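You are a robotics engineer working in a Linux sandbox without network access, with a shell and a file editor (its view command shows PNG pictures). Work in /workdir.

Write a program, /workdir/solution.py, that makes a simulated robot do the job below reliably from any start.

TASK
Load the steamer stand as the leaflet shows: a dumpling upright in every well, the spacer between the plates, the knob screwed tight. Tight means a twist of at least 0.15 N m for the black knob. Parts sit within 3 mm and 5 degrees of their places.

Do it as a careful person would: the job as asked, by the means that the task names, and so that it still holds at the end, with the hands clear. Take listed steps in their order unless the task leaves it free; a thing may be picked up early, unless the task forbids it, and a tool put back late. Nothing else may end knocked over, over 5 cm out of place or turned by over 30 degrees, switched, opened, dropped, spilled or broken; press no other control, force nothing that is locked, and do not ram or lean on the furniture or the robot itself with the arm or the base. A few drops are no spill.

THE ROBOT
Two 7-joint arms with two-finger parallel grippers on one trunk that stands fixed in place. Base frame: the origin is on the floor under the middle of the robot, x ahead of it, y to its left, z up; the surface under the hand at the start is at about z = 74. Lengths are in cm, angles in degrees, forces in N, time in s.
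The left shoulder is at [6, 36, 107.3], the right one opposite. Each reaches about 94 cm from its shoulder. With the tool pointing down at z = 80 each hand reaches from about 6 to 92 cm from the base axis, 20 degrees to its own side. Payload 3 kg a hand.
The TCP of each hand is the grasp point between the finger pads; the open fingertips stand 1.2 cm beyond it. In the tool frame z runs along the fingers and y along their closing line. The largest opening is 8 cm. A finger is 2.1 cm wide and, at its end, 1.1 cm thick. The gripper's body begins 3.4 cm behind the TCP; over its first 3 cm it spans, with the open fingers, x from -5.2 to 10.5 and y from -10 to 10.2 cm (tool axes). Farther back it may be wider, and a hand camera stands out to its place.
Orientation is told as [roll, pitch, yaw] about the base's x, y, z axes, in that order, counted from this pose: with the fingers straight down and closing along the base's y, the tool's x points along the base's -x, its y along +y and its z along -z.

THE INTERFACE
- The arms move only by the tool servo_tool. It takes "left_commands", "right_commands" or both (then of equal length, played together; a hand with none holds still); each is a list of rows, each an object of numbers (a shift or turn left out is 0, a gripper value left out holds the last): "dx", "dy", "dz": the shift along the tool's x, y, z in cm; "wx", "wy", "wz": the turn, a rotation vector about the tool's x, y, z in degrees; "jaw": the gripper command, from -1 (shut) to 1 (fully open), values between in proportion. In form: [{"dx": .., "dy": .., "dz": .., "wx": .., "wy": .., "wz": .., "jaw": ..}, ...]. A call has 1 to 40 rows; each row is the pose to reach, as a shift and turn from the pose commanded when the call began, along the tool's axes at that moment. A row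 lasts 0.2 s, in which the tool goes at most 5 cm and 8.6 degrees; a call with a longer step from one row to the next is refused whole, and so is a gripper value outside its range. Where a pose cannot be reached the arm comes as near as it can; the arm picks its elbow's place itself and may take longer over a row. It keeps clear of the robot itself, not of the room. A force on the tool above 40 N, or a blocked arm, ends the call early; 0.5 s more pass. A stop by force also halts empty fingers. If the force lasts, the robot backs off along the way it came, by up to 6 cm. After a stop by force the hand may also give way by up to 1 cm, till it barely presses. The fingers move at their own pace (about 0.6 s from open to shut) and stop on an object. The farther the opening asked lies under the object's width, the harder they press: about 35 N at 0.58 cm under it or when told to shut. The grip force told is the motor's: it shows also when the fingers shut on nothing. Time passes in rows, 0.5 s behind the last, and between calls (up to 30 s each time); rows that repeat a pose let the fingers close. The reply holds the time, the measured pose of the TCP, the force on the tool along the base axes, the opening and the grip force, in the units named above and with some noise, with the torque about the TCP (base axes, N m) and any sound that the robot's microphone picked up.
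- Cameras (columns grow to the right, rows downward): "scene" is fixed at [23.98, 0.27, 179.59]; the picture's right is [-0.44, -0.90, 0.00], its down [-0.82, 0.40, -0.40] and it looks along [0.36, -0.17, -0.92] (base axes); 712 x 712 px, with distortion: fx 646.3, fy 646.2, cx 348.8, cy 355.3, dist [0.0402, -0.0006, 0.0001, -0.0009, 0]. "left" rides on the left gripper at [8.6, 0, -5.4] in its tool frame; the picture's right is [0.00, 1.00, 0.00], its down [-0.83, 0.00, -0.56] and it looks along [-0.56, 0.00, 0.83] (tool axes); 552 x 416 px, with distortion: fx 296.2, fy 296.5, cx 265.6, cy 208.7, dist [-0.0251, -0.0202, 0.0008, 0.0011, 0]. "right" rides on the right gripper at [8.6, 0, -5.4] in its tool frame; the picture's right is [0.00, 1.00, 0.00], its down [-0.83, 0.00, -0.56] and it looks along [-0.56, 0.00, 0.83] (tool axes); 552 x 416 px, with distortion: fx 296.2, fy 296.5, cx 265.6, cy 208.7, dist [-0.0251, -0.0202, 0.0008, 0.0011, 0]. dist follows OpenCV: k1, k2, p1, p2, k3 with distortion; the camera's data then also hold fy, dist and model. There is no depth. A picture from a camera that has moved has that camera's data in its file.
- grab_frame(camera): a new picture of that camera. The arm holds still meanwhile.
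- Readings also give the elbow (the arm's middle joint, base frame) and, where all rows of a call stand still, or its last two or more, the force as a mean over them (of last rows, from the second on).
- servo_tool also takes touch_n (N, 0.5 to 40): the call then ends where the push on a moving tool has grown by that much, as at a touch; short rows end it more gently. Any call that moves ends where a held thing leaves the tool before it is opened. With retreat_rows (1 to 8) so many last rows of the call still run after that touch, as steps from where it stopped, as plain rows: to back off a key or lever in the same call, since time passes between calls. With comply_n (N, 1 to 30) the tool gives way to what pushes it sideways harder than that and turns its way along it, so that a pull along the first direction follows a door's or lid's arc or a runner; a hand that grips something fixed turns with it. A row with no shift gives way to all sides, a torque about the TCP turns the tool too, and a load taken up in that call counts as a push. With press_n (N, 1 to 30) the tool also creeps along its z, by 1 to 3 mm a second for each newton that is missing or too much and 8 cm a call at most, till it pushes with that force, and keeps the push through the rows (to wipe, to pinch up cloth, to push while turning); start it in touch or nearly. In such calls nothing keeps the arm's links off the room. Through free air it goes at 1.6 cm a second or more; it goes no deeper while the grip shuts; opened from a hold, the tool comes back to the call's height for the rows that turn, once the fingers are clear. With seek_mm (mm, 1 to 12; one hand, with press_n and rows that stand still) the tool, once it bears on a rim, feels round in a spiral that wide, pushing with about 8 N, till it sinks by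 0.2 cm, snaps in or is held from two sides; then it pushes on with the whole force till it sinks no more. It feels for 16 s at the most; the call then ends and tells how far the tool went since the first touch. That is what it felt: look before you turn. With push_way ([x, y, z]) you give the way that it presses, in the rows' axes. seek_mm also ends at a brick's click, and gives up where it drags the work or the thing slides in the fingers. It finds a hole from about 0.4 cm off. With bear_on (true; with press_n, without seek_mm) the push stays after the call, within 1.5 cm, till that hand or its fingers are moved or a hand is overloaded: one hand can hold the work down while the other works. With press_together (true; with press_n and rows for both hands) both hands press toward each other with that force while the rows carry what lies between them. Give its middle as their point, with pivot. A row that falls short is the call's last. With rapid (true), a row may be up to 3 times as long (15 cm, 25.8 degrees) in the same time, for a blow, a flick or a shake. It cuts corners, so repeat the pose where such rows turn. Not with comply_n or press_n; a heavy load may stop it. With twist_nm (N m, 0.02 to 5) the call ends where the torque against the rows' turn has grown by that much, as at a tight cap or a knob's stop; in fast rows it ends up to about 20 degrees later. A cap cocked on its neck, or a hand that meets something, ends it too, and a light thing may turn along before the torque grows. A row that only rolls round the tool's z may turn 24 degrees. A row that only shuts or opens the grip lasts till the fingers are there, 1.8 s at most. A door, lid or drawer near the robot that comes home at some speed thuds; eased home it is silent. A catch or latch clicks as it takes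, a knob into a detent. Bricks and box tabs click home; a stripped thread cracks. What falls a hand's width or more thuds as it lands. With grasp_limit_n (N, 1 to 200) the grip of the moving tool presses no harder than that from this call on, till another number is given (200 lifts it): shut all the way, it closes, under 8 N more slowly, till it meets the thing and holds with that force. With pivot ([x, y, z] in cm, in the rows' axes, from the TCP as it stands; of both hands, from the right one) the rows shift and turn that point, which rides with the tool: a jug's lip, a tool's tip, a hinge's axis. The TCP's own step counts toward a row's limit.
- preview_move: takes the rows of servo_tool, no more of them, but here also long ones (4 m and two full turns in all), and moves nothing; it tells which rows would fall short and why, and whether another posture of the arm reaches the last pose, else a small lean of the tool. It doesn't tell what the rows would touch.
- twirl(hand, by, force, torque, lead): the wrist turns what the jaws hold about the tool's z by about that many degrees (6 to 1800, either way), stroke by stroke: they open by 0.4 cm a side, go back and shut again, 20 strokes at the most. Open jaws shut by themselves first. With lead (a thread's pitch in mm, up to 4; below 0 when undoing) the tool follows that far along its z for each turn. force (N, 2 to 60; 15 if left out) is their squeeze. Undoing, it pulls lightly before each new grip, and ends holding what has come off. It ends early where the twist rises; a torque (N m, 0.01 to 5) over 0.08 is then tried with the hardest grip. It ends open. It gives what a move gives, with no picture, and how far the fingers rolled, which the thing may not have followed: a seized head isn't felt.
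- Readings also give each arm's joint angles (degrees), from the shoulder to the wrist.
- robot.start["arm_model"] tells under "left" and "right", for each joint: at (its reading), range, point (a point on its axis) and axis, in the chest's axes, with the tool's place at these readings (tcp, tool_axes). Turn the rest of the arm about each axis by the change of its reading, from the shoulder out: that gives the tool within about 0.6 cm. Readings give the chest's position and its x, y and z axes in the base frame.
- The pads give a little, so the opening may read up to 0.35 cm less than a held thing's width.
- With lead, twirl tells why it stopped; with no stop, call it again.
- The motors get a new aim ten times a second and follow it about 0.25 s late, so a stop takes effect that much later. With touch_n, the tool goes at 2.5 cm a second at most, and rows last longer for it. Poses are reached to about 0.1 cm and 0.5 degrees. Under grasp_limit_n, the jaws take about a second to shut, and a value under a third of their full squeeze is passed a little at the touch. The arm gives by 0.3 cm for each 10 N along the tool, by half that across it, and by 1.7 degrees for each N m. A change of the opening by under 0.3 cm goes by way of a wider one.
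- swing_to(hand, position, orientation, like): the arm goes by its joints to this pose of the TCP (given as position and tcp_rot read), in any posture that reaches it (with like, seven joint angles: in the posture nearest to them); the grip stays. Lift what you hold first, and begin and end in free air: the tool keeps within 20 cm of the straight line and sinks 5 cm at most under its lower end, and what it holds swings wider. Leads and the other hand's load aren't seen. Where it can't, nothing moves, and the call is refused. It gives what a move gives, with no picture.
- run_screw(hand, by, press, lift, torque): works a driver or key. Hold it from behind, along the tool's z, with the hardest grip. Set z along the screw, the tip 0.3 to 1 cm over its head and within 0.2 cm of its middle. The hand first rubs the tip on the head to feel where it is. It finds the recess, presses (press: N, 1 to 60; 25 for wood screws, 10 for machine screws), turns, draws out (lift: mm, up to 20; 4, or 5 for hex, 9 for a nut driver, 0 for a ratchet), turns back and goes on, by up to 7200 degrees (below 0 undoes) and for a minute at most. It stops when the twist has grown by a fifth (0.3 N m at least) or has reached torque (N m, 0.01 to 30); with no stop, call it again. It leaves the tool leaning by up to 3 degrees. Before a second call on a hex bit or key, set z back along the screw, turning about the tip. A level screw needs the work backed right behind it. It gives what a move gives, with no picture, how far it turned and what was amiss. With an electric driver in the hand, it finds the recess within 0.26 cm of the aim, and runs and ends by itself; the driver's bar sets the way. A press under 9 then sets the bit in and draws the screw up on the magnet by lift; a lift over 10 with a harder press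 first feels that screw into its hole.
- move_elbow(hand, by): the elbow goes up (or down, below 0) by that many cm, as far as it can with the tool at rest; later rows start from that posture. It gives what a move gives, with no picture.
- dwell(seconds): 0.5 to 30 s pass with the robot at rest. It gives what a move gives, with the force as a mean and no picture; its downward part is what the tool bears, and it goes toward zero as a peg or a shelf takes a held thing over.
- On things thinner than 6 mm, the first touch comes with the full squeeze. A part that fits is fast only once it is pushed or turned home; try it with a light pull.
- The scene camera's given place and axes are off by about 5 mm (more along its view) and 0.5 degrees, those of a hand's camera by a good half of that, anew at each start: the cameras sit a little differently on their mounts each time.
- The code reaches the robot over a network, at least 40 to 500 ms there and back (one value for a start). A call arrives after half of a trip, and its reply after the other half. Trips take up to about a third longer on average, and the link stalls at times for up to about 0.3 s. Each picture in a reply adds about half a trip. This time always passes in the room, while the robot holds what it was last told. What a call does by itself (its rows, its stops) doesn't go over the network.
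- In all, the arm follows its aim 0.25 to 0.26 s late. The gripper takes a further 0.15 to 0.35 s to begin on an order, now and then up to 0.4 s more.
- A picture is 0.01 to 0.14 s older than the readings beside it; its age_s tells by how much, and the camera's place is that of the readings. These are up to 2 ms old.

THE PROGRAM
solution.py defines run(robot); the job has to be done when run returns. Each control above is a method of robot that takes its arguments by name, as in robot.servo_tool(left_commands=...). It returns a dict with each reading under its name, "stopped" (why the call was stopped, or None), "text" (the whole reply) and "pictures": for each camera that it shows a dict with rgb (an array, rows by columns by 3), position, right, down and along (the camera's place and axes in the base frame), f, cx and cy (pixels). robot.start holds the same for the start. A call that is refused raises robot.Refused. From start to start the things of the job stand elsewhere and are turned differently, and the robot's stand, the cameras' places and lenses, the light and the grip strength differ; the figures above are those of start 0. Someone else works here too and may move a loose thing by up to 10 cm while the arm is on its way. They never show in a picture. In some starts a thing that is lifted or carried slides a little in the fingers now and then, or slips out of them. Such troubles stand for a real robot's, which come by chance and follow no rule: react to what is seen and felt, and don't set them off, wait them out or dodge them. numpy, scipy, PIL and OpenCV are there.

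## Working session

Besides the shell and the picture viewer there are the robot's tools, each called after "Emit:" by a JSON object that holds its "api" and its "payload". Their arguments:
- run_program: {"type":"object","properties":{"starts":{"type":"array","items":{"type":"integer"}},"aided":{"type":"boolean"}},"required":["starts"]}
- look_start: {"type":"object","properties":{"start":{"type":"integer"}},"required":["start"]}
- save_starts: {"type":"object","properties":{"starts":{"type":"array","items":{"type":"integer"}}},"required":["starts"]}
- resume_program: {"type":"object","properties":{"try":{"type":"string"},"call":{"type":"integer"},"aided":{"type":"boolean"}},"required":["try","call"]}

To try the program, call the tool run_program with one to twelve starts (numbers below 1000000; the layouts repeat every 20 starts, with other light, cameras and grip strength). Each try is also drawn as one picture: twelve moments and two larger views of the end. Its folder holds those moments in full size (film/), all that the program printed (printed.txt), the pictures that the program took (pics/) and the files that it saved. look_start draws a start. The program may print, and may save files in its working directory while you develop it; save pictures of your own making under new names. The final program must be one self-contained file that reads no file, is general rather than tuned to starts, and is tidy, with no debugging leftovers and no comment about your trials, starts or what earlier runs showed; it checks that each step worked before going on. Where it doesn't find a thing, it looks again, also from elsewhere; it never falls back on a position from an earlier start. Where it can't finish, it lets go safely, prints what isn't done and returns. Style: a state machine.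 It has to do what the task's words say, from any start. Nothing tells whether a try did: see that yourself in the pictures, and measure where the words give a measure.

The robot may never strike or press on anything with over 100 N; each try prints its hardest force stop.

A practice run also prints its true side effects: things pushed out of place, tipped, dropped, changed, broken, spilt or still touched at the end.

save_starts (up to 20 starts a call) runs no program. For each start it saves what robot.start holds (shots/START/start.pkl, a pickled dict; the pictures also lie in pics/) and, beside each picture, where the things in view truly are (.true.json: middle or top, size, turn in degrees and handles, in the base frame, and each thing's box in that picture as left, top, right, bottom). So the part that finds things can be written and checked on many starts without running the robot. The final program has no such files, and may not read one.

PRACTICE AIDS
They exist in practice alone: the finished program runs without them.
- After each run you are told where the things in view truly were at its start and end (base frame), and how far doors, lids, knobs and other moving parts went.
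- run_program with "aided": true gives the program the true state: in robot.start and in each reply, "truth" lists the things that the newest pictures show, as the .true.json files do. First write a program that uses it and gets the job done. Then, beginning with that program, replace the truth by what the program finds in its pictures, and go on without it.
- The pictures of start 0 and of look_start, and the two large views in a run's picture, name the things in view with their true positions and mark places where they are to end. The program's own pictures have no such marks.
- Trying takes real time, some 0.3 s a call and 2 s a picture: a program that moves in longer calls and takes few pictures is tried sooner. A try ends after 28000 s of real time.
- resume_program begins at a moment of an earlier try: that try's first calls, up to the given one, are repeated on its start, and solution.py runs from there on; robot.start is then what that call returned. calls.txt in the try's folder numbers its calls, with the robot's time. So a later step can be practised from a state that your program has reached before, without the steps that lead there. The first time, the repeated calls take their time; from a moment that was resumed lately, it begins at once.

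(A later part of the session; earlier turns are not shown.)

Emit:
{"api": "run_program", "payload": {"starts": [19,23,30,36], "aided": true}}

```text
start 19: the program ran to its end; ended at 1568 s after 701 calls; force stops 0; side effects: none; picture: runs/029_start19/film.png
truly, at the start (base frame, cm): steamer stand middle [61.0, 7.0, 81.4], turned -90.0 degrees; steamer plate middle [74.5, 24.0, 76.8], turned -90.0 degrees; rice dumpling middle [55.0, -9.0, 76.9], turned -90.0 degrees; rice dumpling middle [55.0, -18.5, 76.9], turned -53.0 degrees; rice dumpling middle [55.0, -28.0, 76.9], turned -16.0 degrees; steamer plate middle [58.0, 34.0, 76.8], turned -90.0 degrees; rice dumpling middle [65.0, -9.0, 76.9], turned -90.0 degrees; rice dumpling middle [65.0, -18.5, 76.9], turned -53.0 degrees; rice dumpling middle [64.2, -26.1, 76.9], turned -139.0 degrees; brass spacer middle [75.0, -7.7, 76.1], turned -75.0 degrees; black knob middle [77.0, 42.0, 76.4], turned -90.0 degrees; brown board middle [66.0, 7.0, 74.5], turned -90.0 degrees
truly, at the end (base frame, cm): steamer stand middle [61.1, 7.1, 81.4], turned -90.0 degrees; steamer plate middle [61.1, 7.1, 84.8], turned -171.0 degrees; rice dumpling middle [53.4, 1.8, 76.4], turned 57.0 degrees; rice dumpling middle [65.4, 5.4, 79.5], turned -81.0 degrees; rice dumpling middle [61.8, 2.7, 85.3], turned -111.0 degrees; steamer plate middle [61.1, 7.1, 79.0], turned 8.0 degrees; rice dumpling middle [60.6, 11.5, 79.5], turned 27.0 degrees; rice dumpling middle [57.2, 4.3, 79.5], turned -165.0 degrees; rice dumpling middle [56.7, 8.8, 85.3], turned 117.0 degrees; black knob middle [77.0, 42.0, 76.4], turned -90.0 degrees; orange t-shirt middle [58.8, 66.2, 77.8]; blue plastic basin middle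 [69.5, 65.7, 76.5], turned -90.0 degrees; checked towel middle [79.3, 66.5, 76.9]
dumplings: forced drop
dumplings: the dumpling does not stand upright
stand_up: the dumpling slipped out of the fingers
dumplings: forced drop
gather_strays: the dumpling slipped out of the fingers
dumplings: forced drop
dumplings: the dumpling does not stand upright
dumplings: the hand cannot get at the dumpling
dumplings: the hand cannot get at the dumpling
dumplings: the hand cannot get at the dumpling
dumplings: the hand cannot get at the dumpling
dumplings: the hand cannot get at the dumpling
dumplings: the hand cannot get at the dumpling
dumplings: the hand cannot get at the dumpling
dumplings: the hand cannot get at the dumpling
dumplings: the hand cannot get at the dumpling
dumplings: the hand cannot get at the dumpling
Not done. Still to be loaded: knob (1), dumpling (1). The knob is not tight.

start 23: the program ran to its end; ended at 1525 s after 711 calls; force stops 0; side effects: none; picture: runs/029_start23/film.png
truly, at the start (base frame, cm): steamer stand middle [56.0, -3.0, 81.4], turned -90.0 degrees; steamer plate middle [69.5, 14.0, 76.8], turned -90.0 degrees; rice dumpling middle [50.0, -19.0, 76.9], turned -90.0 degrees; rice dumpling middle [50.0, -28.5, 76.9], turned -53.0 degrees; rice dumpling middle [50.0, -38.0, 76.9], turned -16.0 degrees; steamer plate middle [53.0, 24.0, 76.8], turned -90.0 degrees; rice dumpling middle [60.0, -19.0, 76.9], turned -90.0 degrees; rice dumpling middle [60.0, -28.5, 76.9], turned -53.0 degrees; rice dumpling middle [60.0, -38.0, 76.9], turned -16.0 degrees; brass spacer middle [72.0, -19.0, 76.1], turned -90.0 degrees; black knob middle [72.0, 32.0, 76.4], turned -90.0 degrees; brown board middle [61.0, -3.0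, 74.5], turned -90.0 degrees
truly, at the end (base frame, cm): steamer stand middle [55.9, -2.9, 81.4], turned -86.0 degrees; steamer plate middle [55.9, -2.9, 84.8], turned -51.0 degrees; rice dumpling middle [52.3, -5.8, 79.5], turned 75.0 degrees; rice dumpling middle [51.7, -1.3, 85.3], turned 68.0 degrees; rice dumpling middle [59.6, 0.0, 85.3], turned -6.0 degrees; steamer plate middle [56.0, -2.9, 79.0], turned 9.0 degrees; rice dumpling middle [56.8, -7.4, 85.3], turned 9.0 degrees; black knob middle [55.9, -2.9, 88.0], turned -115.0 degrees; orange t-shirt middle [53.8, 56.2, 77.8]; blue plastic basin middle [64.5, 55.7, 76.5], turned -90.0 degrees; checked towel middle [74.3, 56.5, 76.9]
dumplings: forced drop
dumplings: the dumpling does not stand upright
dumplings: forced drop
dumplings: forced drop
dumplings: the dumpling does not stand upright
The steamer stand is loaded and its knob is tight.

start 30: the program ran to its end; ended at 1601 s after 624 calls; force stops 0; side effects: none; picture: runs/029_start30/film.png
truly, at the start (base frame, cm): steamer stand middle [51.0, 2.0, 81.4], turned -90.0 degrees; steamer plate middle [64.5, 19.0, 76.8], turned -90.0 degrees; rice dumpling middle [45.0, -14.0, 76.9], turned -90.0 degrees; rice dumpling middle [45.0, -23.5, 76.9], turned -53.0 degrees; rice dumpling middle [46.6, -33.1, 76.9], turned -119.0 degrees; steamer plate middle [48.0, 29.0, 76.8], turned -90.0 degrees; rice dumpling middle [56.5, -15.7, 76.9], turned 70.0 degrees; rice dumpling middle [55.0, -23.5, 76.9], turned -53.0 degrees; rice dumpling middle [55.0, -33.0, 76.9], turned -16.0 degrees; brass spacer middle [68.4, -14.4, 76.1], turned 86.0 degrees; black knob middle [67.0, 37.0, 76.4], turned -90.0 degrees; brown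 board middle [56.0, 2.0, 74.5], turned -90.0 degrees
truly, at the end (base frame, cm): steamer stand middle [50.9, 2.0, 81.4], turned -90.0 degrees; steamer plate middle [64.5, 19.0, 76.8], turned -90.0 degrees; rice dumpling middle [50.2, 6.7, 79.4], turned -47.0 degrees; rice dumpling middle [45.0, -23.5, 76.9], turned -53.0 degrees; rice dumpling middle [46.6, -33.1, 76.9], turned -119.0 degrees; steamer plate middle [50.9, 1.9, 79.0], turned 131.0 degrees; rice dumpling middle [47.5, -1.0, 79.5], turned 1.0 degrees; rice dumpling middle [48.1, 3.7, 80.4], turned -53.0 degrees; rice dumpling middle [55.0, -33.0, 76.9], turned -16.0 degrees; brass spacer middle [68.4, -14.4, 76.1], turned 86.0 degrees; black knob middle [67.0, 37.0, 76.4], turned -90.0 degrees; orange t-shirt middle [48.8, 61.2, 77.8]; blue plastic basin middle [59.5, 60.7, 76.5], turned -90.0 degrees; checked towel middle [69.3, 61.5, 76.9]
dumplings: forced drop
dumplings: forced drop
dumplings: the dumpling is not where it was
dumplings: the dumpling is not where it was
gather_strays: the hand cannot get at the dumpling
dumplings: the dumpling is not where it was
dumplings: the dumpling is not where it was
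gather_strays: the hand cannot get at the dumpling
gather_strays: the hand cannot get at the dumpling
gather_strays: the hand cannot get at the dumpling
gather_strays: the hand cannot get at the dumpling
gather_strays: the hand cannot get at the dumpling
dumplings: the dumpling is not where it was
gather_strays: the hand cannot get at the dumpling
dumplings: the dumpling is not where it was
dumplings: the dumpling is not where it was
dumplings: the dumpling is not where it was
Not done. Still to be loaded: plate (1), knob (1), spacer (1), dumpling (4). The knob is not tight.

start 36: the program ran to its end; ended at 1689 s after 725 calls; force stops 0; side effects: none; picture: runs/029_start36/film.png
truly, at the start (base frame, cm): steamer stand middle [61.0, 7.0, 81.4], turned -90.0 degrees; steamer plate middle [74.5, 24.0, 76.8], turned -90.0 degrees; rice dumpling middle [55.0, -9.0, 76.9], turned -90.0 degrees; rice dumpling middle [55.0, -18.5, 76.9], turned -53.0 degrees; rice dumpling middle [54.8, -25.8, 76.9], turned 146.0 degrees; steamer plate middle [58.0, 34.0, 76.8], turned -90.0 degrees; rice dumpling middle [65.0, -9.0, 76.9], turned -90.0 degrees; rice dumpling middle [65.0, -18.5, 76.9], turned -53.0 degrees; rice dumpling middle [65.0, -28.0, 76.9], turned -16.0 degrees; brass spacer middle [76.1, -8.5, 76.1], turned 13.0 degrees; black knob middle [77.7, 35.9, 76.4], turned -65.0 degrees; brown board middle [66.0, 7.0, 74.5], turned -90.0 degrees
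truly, at the end (base frame, cm): steamer plate middle [61.3, 7.1, 84.8], turned -54.0 degrees; rice dumpling middle [65.1, 9.8, 85.3], turned 111.0 degrees; rice dumpling middle [57.0, 9.0, 85.3], turned 111.0 degrees; steamer plate middle [61.3, 7.1, 79.0], turned 6.0 degrees; rice dumpling middle [57.6, 4.3, 79.5], turned 115.0 degrees; rice dumpling middle [61.8, 2.6, 85.3], turned -11.0 degrees; black knob middle [61.2, 7.1, 88.0], turned -41.0 degrees; orange t-shirt middle [58.8, 66.2, 77.8]; blue plastic basin middle [69.5, 65.7, 76.5], turned -90.0 degrees
dumplings: forced drop
dumplings: the dumpling does not stand upright
dumplings: forced drop
dumplings: forced drop
The steamer stand is loaded and its knob is tight.
```

```bash
cd /workdir; for s in 19 23 30 36; do echo == $s; dev/lg 029_start$s 0 3000 250 | grep -E "SETBACK|ROUND|TOPPLED\? stand_up|TOPPLED\? grasp \(|stand_up.*(grip|lower_and_let_go/slide)|gather.*(grip|lower_and_let_go/slide)" | sed -e 's/array//g; s/ F \[.*ff [0-9.]*//' | head -42; done
```

```text
== 19
 216.0 SETBACK forced drop d/carry_to
 253.8 ROUND [('0.51',([60.36,11.61,77.54]),'0.1'),('0.22',([71.86,18.86,75.04]),'13.5'),('0.22',([57.36, 4.36,77.54]),'7.9')]
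 270.3 TOPPLED? grasp (49,([ 57.24, -6.31, 75.04,244.85])) 3 truth tilt 124 [57.8,-5.8,76.4]
 270.3 SETBACK the dumpling does not stand upright d/grasp
 304.5 TOPPLED? stand_up (124,([57.37,-6.15,75.04,38.09])) 3 truth tilt 124 [57.8,-5.8,76.4]
 323.6 r stand_up/grasp/close_on/grip [57.39,-6.2,76.87] [-0.1,10.1,50.2] 
 339.5 r stand_up/set_aside/set_down/lower_and_let_go/slide [57.29,-8.71,76.94] [0.3,-24.1,107.7] HELD [-0.59 -0.13 0.41] tilt 92 yaw -101 ['STOP17: touch
 379.4 TOPPLED? stand_up (124,([56.94,-7.48,75.04,95.75])) 3 truth tilt 124 [56.9,-7.0,76.4]
 403.2 r stand_up/grasp/close_on/grip [56.94,-7.51,76.69] [0.3,0.0,-70.5] 
 417.8 r stand_up/set_aside/set_down/lower_and_let_go/slide [60.0,-9.19,78.47] [0.2,52.9,-33.6] HELD [0.43 0.1 0.36] tilt 73 yaw 72 ['STOP9: touch
 450.2 TOPPLED? stand_up (124,([ 58.41, -8.27, 75.04,138.29])) 3 truth tilt 124 [58.1,-8.0,76.4]
 470.5 r stand_up/grasp/close_on/grip [58.4,-8.06,76.72] [0.3,-10.0,-42.4] 
 476.9 SETBACK the dumpling slipped out of the fingers stand_up/set_aside/set_down/travel/rise/go
 509.6 ROUND [('0.48',([60.35,11.62,77.54]),'0.1'),('0.35',([53.35, 1.37,75.04]),'0.4'),('0.22',([71.85,18.87,75.04]),'13.5')]
 594.3 SETBACK forced drop d/carry_to
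 668.7 ROUND [('0.49',([57.09, 4.36,77.54]),'0.1'),('0.49',([60.59,11.61,77.54]),'0.1'),('0.44',([60.34, 1.86,77.54]),'0.2'),('0.35',([53.34, 1.36,75.04]),'0.4'),('0.22',([71.34,18.86,75.04]),'13.0')]
 685.0 r gather_strays/close_on/grip [60.36,1.85,80.11] [0.0,-15.2,124.6] 
 689.9 SETBACK the dumpling slipped out of the fingers gather_strays/set_aside/set_down/travel/go
 722.4 ROUND [('0.55',([57.33, 4.35,77.54]),'0.1'),('0.49',([60.58,11.6 ,77.54]),'0.1'),('0.37',([53.33, 1.35,75.04]),'0.5'),('0.22',([71.33,18.85,75.04]),'13.0')]
 899.7 SETBACK forced drop d/carry_to
 934.1 ROUND [('0.23',([57.13, 8.29,83.34]),'4.0')]
 951.6 TOPPLED? grasp (49,([ 66.63,-26.37, 75.04,172.62])) 3 truth tilt 124 [67.3,-26.4,76.4]
 951.6 SETBACK the dumpling does not stand upright d/grasp
 982.0 TOPPLED? stand_up (124,([ 66.84,-26.42, 75.04, 2.24])) 3 truth tilt 124 [67.3,-26.4,76.4]
1000.4 r stand_up/grasp/close_on/grip [67.02,-26.47,76.97] [0.0,-24.2,179.0] 
1018.2 r stand_up/set_aside/set_down/lower_and_let_go/slide [66.97,-26.71,77.07] [0.3,52.8,68.9] HELD [ 0.55 -0.06 0.35] tilt 47 yaw 63 ['STOP17: touch
1051.2 TOPPLED? stand_up (49,([ 66.75,-26.94, 75.04,248.74])) 3 truth tilt 49 [66.6,-27.3,77.2]
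1066.3 r stand_up/grasp/close_on/grip [66.66,-27.01,76.75] [-0.2,0.2,68.4] 
1082.0 r stand_up/set_aside/set_down/lower_and_let_go/slide [66.77,-27.22,76.61] [-0.1,42.2,58.2] HELD [ 0.37 -0.02 -0.46] tilt 8 yaw 55 ['STOP19: touch
1113.5 TOPPLED? stand_up None 3 truth tilt 0 [66.9,-27.0,76.9]
1132.1 ROUND [('0.24',([57.1 , 8.29,83.34]),'4.0')]
1219.7 SETBACK the hand cannot get at the dumpling d/fetch/shift
1253.9 ROUND [('0.58',([61.87, 2.61,83.34]),'0.1'),('0.54',([56.62, 8.86,83.34]),'0.1')]
1253.9 SETBACK the hand cannot get at the dumpling d/fetch/shift
1290.8 ROUND [('0.58',([61.89, 2.6 ,83.34]),'0.1'),('0.57',([56.64, 8.85,83.34]),'0.1'),('0.22',([53.64, 1.35,75.04]),'0.5')]
1290.8 SETBACK the hand cannot get at the dumpling d/fetch/shift
1328.5 ROUND [('0.57',([56.63, 8.85,83.34]),'0.1'),('0.55',([61.88, 2.6 ,83.34]),'0.1'),('0.23',([53.63, 1.35,75.04]),'0.5')]
1328.5 SETBACK the hand cannot get at the dumpling d/fetch/shift
1365.0 ROUND [('0.59',([61.86, 2.62,83.34]),'0.1'),('0.53',([56.61, 8.87,83.34]),'0.1'),('0.24',([53.61, 1.37,75.04]),'0.5')]
1365.0 SETBACK the hand cannot get at the dumpling d/fetch/shift
1401.7 ROUND [('0.58',([56.63, 8.85,83.34]),'0.1'),('0.55',([61.88, 2.6 ,83.34]),'0.1'),('0.22',([53.63, 1.35,75.04]),'0.5')]
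1401.7 SETBACK the hand cannot get at the dumpling d/fetch/shift
== 23
 220.3 SETBACK forced drop d/carry_to
 257.9 ROUND [('0.43',([55.59, 1.34,77.52]),'0.2'),('0.41',([ 53.09,-14.91, 75.02]),'0.4')]
 273.1 TOPPLED? grasp (124,([ 53.17,-15.13, 75.02, 96.35])) 3 truth tilt 124 [53.1,-14.5,76.4]
 273.1 SETBACK the dumpling does not stand upright d/grasp
 306.9 TOPPLED? stand_up (124,([ 53.14,-15.1 , 75.02,101.69])) 3 truth tilt 124 [53.1,-14.5,76.4]
 328.6 r stand_up/grasp/close_on/grip [53.19,-15.02,76.54] [-0.1,0.1,-75.7] 
 351.4 r stand_up/set_aside/set_down/lower_and_let_go/slide [50.2,11.83,76.73] [-0.1,53.2,137.4] HELD [0.56 0.04 0.13] tilt 71 yaw 87 ['STOP18: touch
 387.6 TOPPLED? stand_up (124,([ 51.35, 10.72, 75.02,317.67])) 3 truth tilt 124 [51.7,10.4,76.4]
 409.6 l stand_up/grasp/close_on/grip [51.33,10.69,76.73] [-0.1,-9.9,160.8] 
 431.2 l stand_up/set_aside/set_down/lower_and_let_go/slide [50.42,11.81,76.87] [-0.2,52.7,41.4] HELD [0.63 0.25 0.28] tilt 67 yaw 81 ['STOP17: touch
 470.2 TOPPLED? stand_up (124,([ 48.36, 11.44, 75.02,200.76])) 3 truth tilt 124 [47.9,11.3,76.4]
 486.4 l stand_up/grasp/close_on/grip [48.22,11.43,76.93] [-0.2,-24.0,9.7] 
 502.4 l stand_up/set_aside/set_down/lower_and_let_go/slide [50.37,11.87,77.08] [0.6,53.2,41.9] HELD [ 0.53 -0.11 0.34] tilt 47 yaw 116 ['STOP17: touch
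 535.4 TOPPLED? stand_up (49,([ 49.99, 11.91, 75.02,222.26])) 3 truth tilt 49 [49.7,11.6,77.2]
 551.3 l stand_up/grasp/close_on/grip [49.91,11.88,76.52] [-0.3,0.0,61.4] 
 566.9 l stand_up/set_aside/set_down/lower_and_let_go/slide [50.67,12.39,76.59] [0.1,41.9,42.2] HELD [ 0.35 0.14 -0.64] tilt 14 yaw 113 ['STOP20: touch
 599.9 TOPPLED? stand_up None 3 truth tilt 0 [51.2,12.4,76.9]
 620.9 ROUND [('0.48',([55.55, 1.36,77.52]),'0.2')]
 704.1 SETBACK forced drop d/carry_to
 775.4 ROUND [('0.55',([52.06,-5.53,77.52]),'0.1'),('0.49',([57.81,-7.28,77.52]),'0.1'),('0.46',([55.56, 1.47,77.52]),'0.1'),('0.23',([66.31, 8.72,75.02]),'12.8')]
 794.6 r gather_strays/close_on/grip [57.87,-7.22,80.15] [0.1,22.0,-30.7] 
 809.4 r gather_strays/set_aside/set_down/lower_and_let_go/slide [59.31,-18.83,76.77] [0.0,22.0,-2.0] HELD [ 0.23 0.03 -0.26] tilt 0 yaw -25 
 841.8 TOPPLED? stand_up None 3 truth tilt 0 [59.2,-18.8,76.9]
 859.6 ROUND [('0.56',([52.03,-5.79,77.52]),'0.3'),('0.47',([55.53, 1.46,77.52]),'0.2')]
1034.4 SETBACK forced drop d/carry_to
1069.8 ROUND [('0.22',([ 47.78,-14.82, 75.02]),'10.4')]
1085.5 TOPPLED? grasp (49,([ 50.71,-24.65, 75.02,286.7 ])) 3 truth tilt 49 [51.1,-24.7,77.2]
1085.5 SETBACK the dumpling does not stand upright d/grasp
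1118.8 TOPPLED? stand_up (49,([ 50.7 ,-24.56, 75.02,325.89])) 3 truth tilt 49 [51.1,-24.7,77.2]
1139.2 r stand_up/grasp/close_on/grip [50.6,-24.42,76.88] [-0.1,22.1,-25.3] 
1158.4 r stand_up/set_aside/set_down/lower_and_let_go/slide [50.59,-24.79,76.54] [0.0,-24.2,114.2] HELD [-0.38 -0.09 -0.44] tilt 7 yaw -24 ['STOP19: touch
1198.1 TOPPLED? stand_up None 3 truth tilt 0 [50.4,-24.8,76.9]
1216.1 ROUND []
== 30
 259.8 SETBACK forced drop d/carry_to
 302.5 ROUND [('0.45',([50.12, 6.61,77.55]),'0.1'),('0.24',([48.37,-1.14,77.55]),'7.8')]
 377.4 SETBACK forced drop d/carry_to
 435.3 ROUND [('0.56',([47.41,-1.1 ,77.55]),'0.1'),('0.46',([50.16, 6.65,77.55]),'0.1'),('0.42',([47.91, 3.65,77.55]),'0.2'),('0.24',([55.41,-0.35,77.55]),'7.9')]
 448.3 SETBACK the dumpling is not where it was d/sight
 529.5 ROUND [('0.53',([47.43,-1.13,77.55]),'0.1'),('0.47',([50.18, 6.62,77.55]),'0.1'),('0.41',([47.93, 3.62,77.55]),'0.2')]
 541.0 SETBACK the dumpling is not where it was d/sight
 622.3 ROUND [('0.52',([47.43,-0.88,77.55]),'0.1'),('0.43',([47.93, 3.62,77.55]),'0.2'),('0.42',([50.18, 6.62,77.55]),'0.1')]
 622.3 SETBACK the hand cannot get at the dumpling gather_strays/grip_in_place
 689.4 ROUND [('0.57',([47.44,-1.09,77.55]),'0.1'),('0.44',([50.19, 6.66,77.55]),'0.0'),('0.42',([47.94, 3.66,77.55]),'0.2'),('0.24',([55.44,-0.34,77.55]),'8.0')]
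 703.5 SETBACK the dumpling is not where it was d/sight
 783.6 ROUND [('0.52',([47.45,-1.12,77.55]),'0.1'),('0.42',([50.2 , 6.63,77.55]),'0.1'),('0.41',([47.95, 3.63,77.55]),'0.2')]
 795.1 SETBACK the dumpling is not where it was d/sight
 852.9 ROUND [('0.55',([47.46,-1.13,77.55]),'0.1'),('0.44',([50.21, 6.62,77.55]),'0.1'),('0.44',([47.96, 3.62,77.55]),'0.2')]
 852.9 SETBACK the hand cannot get at the dumpling gather_strays/grip_in_place
 910.6 ROUND [('0.54',([47.43,-1.11,77.55]),'0.1'),('0.47',([50.18, 6.64,77.55]),'0.1'),('0.43',([47.93, 3.64,77.55]),'0.2')]
 910.6 SETBACK the hand cannot get at the dumpling gather_strays/grip_in_place
 971.2 ROUND [('0.56',([47.42,-0.89,77.55]),'0.1'),('0.45',([50.17, 6.61,77.55]),'0.1'),('0.43',([47.92, 3.61,77.55]),'0.2')]
 971.2 SETBACK the hand cannot get at the dumpling gather_strays/grip_in_place
1062.7 ROUND [('0.54',([47.43,-1.11,77.55]),'0.1'),('0.45',([50.18, 6.64,77.55]),'0.1'),('0.44',([47.93, 3.64,77.55]),'0.2')]
1062.7 SETBACK the hand cannot get at the dumpling gather_strays/grip_in_place
1146.7 ROUND [('0.54',([47.45,-1.1 ,77.55]),'0.1'),('0.45',([47.95, 3.65,77.55]),'0.2'),('0.43',([50.2 , 6.65,77.55]),'0.0'),('0.23',([55.45,-0.35,77.55]),'8.0')]
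1146.7 SETBACK the hand cannot get at the dumpling gather_strays/grip_in_place
1232.7 ROUND [('0.57',([47.42,-1.1 ,77.55]),'0.1'),('0.44',([50.17, 6.65,77.55]),'0.1'),('0.41',([47.92, 3.65,77.55]),'0.2'),('0.23',([55.42,-0.35,77.55]),'8.0')]
1244.8 SETBACK the dumpling is not where it was d/sight
1328.2 ROUND [('0.53',([47.45,-1.11,77.55]),'0.1'),('0.43',([50.2 , 6.64,77.55]),'0.1'),('0.43',([47.95, 3.64,77.55]),'0.2')]
1328.2 SETBACK the hand cannot get at the dumpling gather_strays/grip_in_place
1416.3 ROUND [('0.53',([47.44,-1.1 ,77.55]),'0.1'),('0.44',([50.19, 6.65,77.55]),'0.1'),('0.41',([47.94, 3.65,77.55]),'0.2')]
1429.7 SETBACK the dumpling is not where it was d/sight
1511.3 ROUND [('0.53',([47.42,-1.11,77.55]),'0.1'),('0.43',([50.17, 6.64,77.55]),'0.1'),('0.42',([47.92, 3.64,77.55]),'0.2')]
1523.5 SETBACK the dumpling is not where it was d/sight
1582.6 ROUND [('0.56',([47.43,-1.12,77.55]),'0.1'),('0.49',([50.18, 6.63,77.55]),'0.1'),('0.42',([47.93, 3.63,77.55]),'0.2')]
1597.0 SETBACK the dumpling is not where it was d/sight
== 36
 233.5 SETBACK forced drop d/carry_to
 273.2 ROUND [('0.45',([60.41,11.87,77.55]),'0.2'),('0.26',([57.41, 4.37,77.55]),'8.0'),('0.24',([57.16,-4.88,75.05]),'0.4')]
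 294.7 TOPPLED? grasp (49,([ 57.03, -5.63, 75.05,241.17])) 3 truth tilt 124 [57.5,-5.1,76.4]
 294.7 SETBACK the dumpling does not stand upright d/grasp
 332.3 TOPPLED? stand_up (124,([57.15,-5.44,75.05,30.12])) 3 truth tilt 124 [57.5,-5.1,76.4]
 353.2 r stand_up/grasp/close_on/grip [57.2,-5.53,76.82] [-0.1,10.2,50.5] 
 370.6 r stand_up/set_aside/set_down/lower_and_let_go/slide [55.62,-8.01,76.87] [0.3,-24.2,129.6] HELD [-0.63 -0.14 0.25] tilt 91 yaw -101 ['STOP18: touch
 410.9 TOPPLED? stand_up (124,([ 54.83, -7.14, 75.05,121.47])) 3 truth tilt 124 [54.5,-6.7,76.4]
 436.6 r stand_up/grasp/close_on/grip [54.71,-7.07,76.8] [0.1,9.9,-39.5] 
 457.5 r stand_up/set_aside/set_down/lower_and_let_go/slide [75.78,-25.33,77.67] [0.5,52.9,108.6] HELD [0.27 0.16 0.48] tilt 83 yaw 71 ['STOP14: touch
 491.0 TOPPLED? stand_up (124,([ 76.32,-26.68, 75.05,278.99])) 3 truth tilt 124 [76.4,-27.2,76.4]
 508.7 r stand_up/grasp/close_on/grip [76.35,-26.78,76.74] [-0.1,-10.0,57.9] 
 525.3 r stand_up/set_aside/set_down/lower_and_let_go/slide [76.37,-27.03,76.87] [-0.1,53.0,97.2] HELD [ 0.36 -0.38 0.26] tilt 75 yaw 87 ['STOP18: touch
 561.1 TOPPLED? stand_up (124,([ 77.53,-28.25, 75.05,311.99])) 3 truth tilt 124 [77.8,-28.6,76.4]
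 579.7 r stand_up/grasp/close_on/grip [77.54,-28.22,76.64] [-0.3,-0.1,146.6] 
 596.6 r stand_up/set_aside/set_down/lower_and_let_go/slide [76.08,-27.72,76.87] [0.6,53.0,96.4] HELD [0.47 0.13 0.24] tilt 73 yaw 50 ['STOP18: touch
 631.6 TOPPLED? stand_up (124,([ 75.42,-29.55, 75.05,289.13])) 3 truth tilt 124 [75.6,-30.0,76.4]
 651.6 r stand_up/grasp/close_on/grip [75.51,-29.57,76.68] [0.2,-0.1,125.5] 
 668.3 r stand_up/set_aside/set_down/lower_and_let_go/slide [75.5,-27.56,76.94] [0.3,53.0,97.4] HELD [0.38 0.15 0.24] tilt 73 yaw 71 ['STOP18: touch
 709.3 TOPPLED? stand_up (124,([ 75.85,-29.25, 75.05,269.42])) 3 truth tilt 124 [75.8,-29.7,76.4]
 729.3 r stand_up/grasp/close_on/grip [75.74,-29.24,76.68] [0.2,0.1,55.4] 
 746.1 r stand_up/set_aside/set_down/lower_and_let_go/slide [75.78,-27.27,76.85] [-0.1,52.7,97.1] HELD [ 0.4 -0.26 0.28] tilt 78 yaw 96 ['STOP19: touch
 781.7 TOPPLED? stand_up (100,([ 76.1 ,-27.03, 75.05,307.89])) 3 truth tilt 79 [76.4,-27.5,76.9]
 799.4 r stand_up/grasp/close_on/grip [76.06,-26.91,76.66] [0.0,0.2,137.3] 
 816.0 r stand_up/set_aside/set_down/lower_and_let_go/slide [76.22,-27.13,76.62] [-0.6,53.0,97.5] HELD [ 0.69 0.15 -0.21] tilt 28 yaw 18 ['STOP18: touch
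 849.2 TOPPLED? stand_up None 3 truth tilt 0 [76.4,-26.3,76.9]
 868.0 ROUND [('0.42',([60.4 ,11.64,77.55]),'0.1'),('0.27',([57.4 , 4.39,77.55]),'7.9')]
 950.3 SETBACK forced drop d/carry_to
1025.2 ROUND [('0.60',([57.62, 4.37,77.55]),'0.1'),('0.55',([65.37, 5.37,77.55]),'0.0'),('0.47',([60.62,11.62,77.55]),'0.1'),('0.22',([70.87,18.12,75.05]),'12.1')]
1047.9 r gather_strays/close_on/grip [65.41,5.42,80.12] [-0.2,15.4,-45.0] 
1062.7 r gather_strays/set_aside/set_down/lower_and_let_go/slide [65.4,-8.36,77.58] [0.1,15.0,-5.3] HELD [-0.25 -0.03 0.53] tilt 0 yaw -12 ['STOP17: touch
1104.7 TOPPLED? stand_up None 3 truth tilt 0 [65.5,-8.4,76.9]
1124.7 ROUND [('0.60',([57.6 , 4.38,77.55]),'0.1'),('0.49',([60.6 ,11.63,77.55]),'0.1')]
1319.9 SETBACK forced drop d/carry_to
1362.7 ROUND [('0.24',([66.35, 7.15,83.35]),'1.9'),('0.23',([56.85, 8.4 ,83.35]),'4.2')]
```

```bash
cd /workdir; ls; wc -l src/*; cat src/build.sh; cat src/p1_model.py
```

```text
dev
pics
runs
shots
solution.py
src
src_023
src_027
start0
     6 src/build.sh
    78 src/harness.py
   163 src/p1_model.py
   277 src/p2_vision.py
   167 src/p3_arm.py
   724 src/p4_job.py
  1331 src/sol.py
   108 src/vis0.py
    38 src/x_drop.py
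    21 src/x_slip.py
    38 src/x_stack.py
    39 src/x_stack_lo.py
    39 src/x_stack_up.py
  3029 total
#!/bin/bash
# usage: build.sh [final | extra harness files...]
cd /workdir/src
cat p1_model.py p2_vision.py p3_arm.py p4_job.py > sol.py
if [ "$1" = final ]; then cp sol.py ../solution.py; else cat sol.py harness.py "$@" > ../solution.py; fi
python -m pyflakes sol.py 2>/dev/null; python -c "import sol"
"""Loads the steamer stand in the leaflet's order: lower plate, three dumplings, spacer,
upper plate staggered by 60 degrees, three dumplings, knob.

Lengths are in cm, angles in degrees and forces in N. A pose is [x, y, z, yaw, pitch, roll]
of the middle of a part's underside; a plate has a well toward its yaw. A hand's attitude is
its yaw and its tilt about the closing line; with a positive tilt the wrist leans toward the yaw.
"""
from contextlib import suppress
from dataclasses import dataclass, field, replace

import cv2
import numpy as np
from scipy import ndimage
from scipy.spatial.transform import Rotation

UP = np.array([0.0, 0.0, 1.0])
FLAT = np.array([1.0, 1.0, 0.0])

# Heights over the board that the stand is on.
TABLE_GUESS = 74.5
TIER_SEATS = (2.2, 8.0)
SPACER_SEAT = 5.8
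SPACER_RELEASE = 7.7
KNOB_SEAT = 11.6
KNOB_GRIP = 14.0
STUD_TOP = 12.8
TRAVEL = 17.5
PARKED = 28

BOARD_SIZE = (35, 86)
WELL_CIRCLE = 4.6
WELL_FLOOR = 0.3
STAGGER = 60
STROKE = 260
SEATED_NM = 0.09
TIGHT_NM = (0.22, 0.19, 0.17)  # asked for in successive goes; all lie over the leaflet's 0.15
STRETCH_LIMIT = 70.5
NEUTRAL_POSTURE = [0, 10, 0, 115, 0, 55]
MAX_SETBACKS = 40
MAX_STEPS = 300


class Setback(Exception):
    """A step did not work out; its state is tried again after a fresh look."""


def first(options, complaint):
    for option in options:
        return option
    raise Setback(complaint)


# ---------------------------------------------------------------- geometry

def heading(angle):
    return np.array([np.cos(np.radians(angle)), np.sin(np.radians(angle)), 0.0])


def bearing(vector):
    return np.degrees(np.arctan2(vector[1], vector[0]))


def span(a, b):
    """The level distance between two places."""
    return np.hypot(a[0] - b[0], a[1] - b[1])


def wrap(angle, period=360):
    return (angle + period / 2) % period - period / 2


def attitude(yaw, tilt, roll=0.0):
    """The tool's axes, as columns in the base frame."""
    return Rotation.from_euler('xyz', [roll, tilt, yaw], degrees=True).as_matrix() @ np.diag([-1.0, 1.0, -1.0])


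def upright(place, yaw=0.0):
    return np.r_[place[:3], yaw, 0.0, 0.0]


def turn_of(pose):
    return Rotation.from_euler('zyx', pose[3:6], degrees=True)


def placed(points, pose):
    return turn_of(pose).apply(points) + pose[:3]


def solid(*profile, at=(0, 0, 0)):
    """Points on a convex solid of revolution, given by (radius, height) pairs."""
    circle = np.array([heading(angle) for angle in range(0, 360, 5)])
    return np.vstack([circle * radius + UP * height for radius, height in profile]) + at


def balls(size, height, circle=0.0, count=1):
    """Spheres [x, y, z, radius] in a ring; they stand in for a thing when moves are planned."""
    return np.array([np.r_[heading(360 * k / count) * circle + UP * height, size] for k in range(count)])


# ---------------------------------------------------------------- the parts

@dataclass(frozen=True, eq=False)
class Kind:
    name: str
    colour: str      # its class in View.colours
    radius: float
    waist: float     # the height at which it is widest
    shape: tuple     # convex pieces whose outlines show in a picture
    body: np.ndarray
    width: float     # between the pads
    gape: float      # the opening for taking it
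    squeeze: float
    fingertips: float  # the height that the fingers reach down to
    tilts: tuple     # of the hand, best first
    rests: tuple = ()  # the leans at which it may come to lie after a fall
    foot: float = 0    # the radius that it stands on
    lean: float = 0

    def grip_height(self, tilt):
        tilt = np.radians(tilt)
        return self.fingertips + 1.2 * np.cos(tilt) + 1.05 * abs(np.sin(tilt))

    def lying(self, lean):
        """The same thing fallen over toward its yaw, its waist over its place."""
        points = np.vstack(self.shape + (solid((self.foot, 0)),)) - UP * self.waist
        points = Rotation.from_euler('y', lean, degrees=True).apply(points)
        return replace(self, shape=(points - UP * points[:, 2].min(),), fingertips=0.4, rests=(), lean=lean)


@dataclass(eq=False)
class Part:
    kind: Kind
    pose: np.ndarray
    views: list = field(default_factory=list)  # taken on the way down to it

    def body(self):
        return self.kind.body + np.r_[self.pose[:3], 0]


WELLS = tuple(solid((2.84, 1.3), at=WELL_CIRCLE * heading(a)) for a in (0, 120, 240))
VENTS = tuple(solid((0.18, 1.25), at=out * heading(a) + side * heading(a + 90))
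              for a in (60, 180, 300) for out, side in ((6.25, 0), (5.425, 0.476), (5.425, -0.476)))

STAND = Kind('stand', 'grey', 5.8, 0.3, (solid((5.79, 0.33)),),
             np.vstack([balls(0.8, 0, 5, 16)] + [balls(0.4, z) for z in np.arange(12.4, 1, -0.5)]),
             0.8, 3.0, 200, 12.0, (0, -10, -20, 15))
PLATE = Kind('plate', 'grey', 8.0, 1.3, (solid((8.0, 1.25)),) + WELLS + VENTS,
             np.vstack([balls(0.7, 0.6, 7.3, 30), balls(0.7, 0.6, 5, 15), balls(1.2, 2.6)]),
             2.0, 4.0, 200, 1.6, (0, -8, -14, -20, 15, 30, 45))
DUMPLING = Kind('dumpling', 'pale', 1.85, 1.4,
                (solid((1.0, 0), (1.6, 0.45), (1.83, 0.95), (1.86, 1.35), (1.68, 1.95), (1.2, 2.6), (0.1, 3.9)),),
                np.vstack([balls(1.9, 1.4), balls(0.8, 3.1)]),
                3.55, 6.0, 6, 0.5, (0, 8, -8, 15, -15, 22, -20, 30, 45), rests=(49, 100, 124))
ON_PLATE = replace(DUMPLING, gape=5.4, fingertips=1.15, rests=())  # the fingers stay over the wells' rims
SPACER = Kind('spacer', 'brass', 1.1, 1.1,
              (solid((1.07, 0), (1.07, 2.2)), solid((1.07, 2.2)), solid((0.45, 2.2))),
              balls(1.5, 1.1), 2.1, 4.2, 12, 1.0, (0, -8, -14, -20, 15, 25), rests=(90,))
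KNOB = Kind('knob', 'dark', 1.6, 1.9, (solid((1.55, 1.25), (1.55, 2.55), (0.8, 2.85)),),
            balls(1.8, 1.7), 3.05, 5.0, 200, 0.9, (0, -8, -14, -20, 15, 30), rests=(63, 90, 180), foot=0.75)

# The lower plate goes down with the hand leaning, so that the rod passes between palm and camera.
ROD_TILT = 52
RIGHTING_TILTS = (-24, -20, -10, 0, 10, 22, 32, 42, 53)
```

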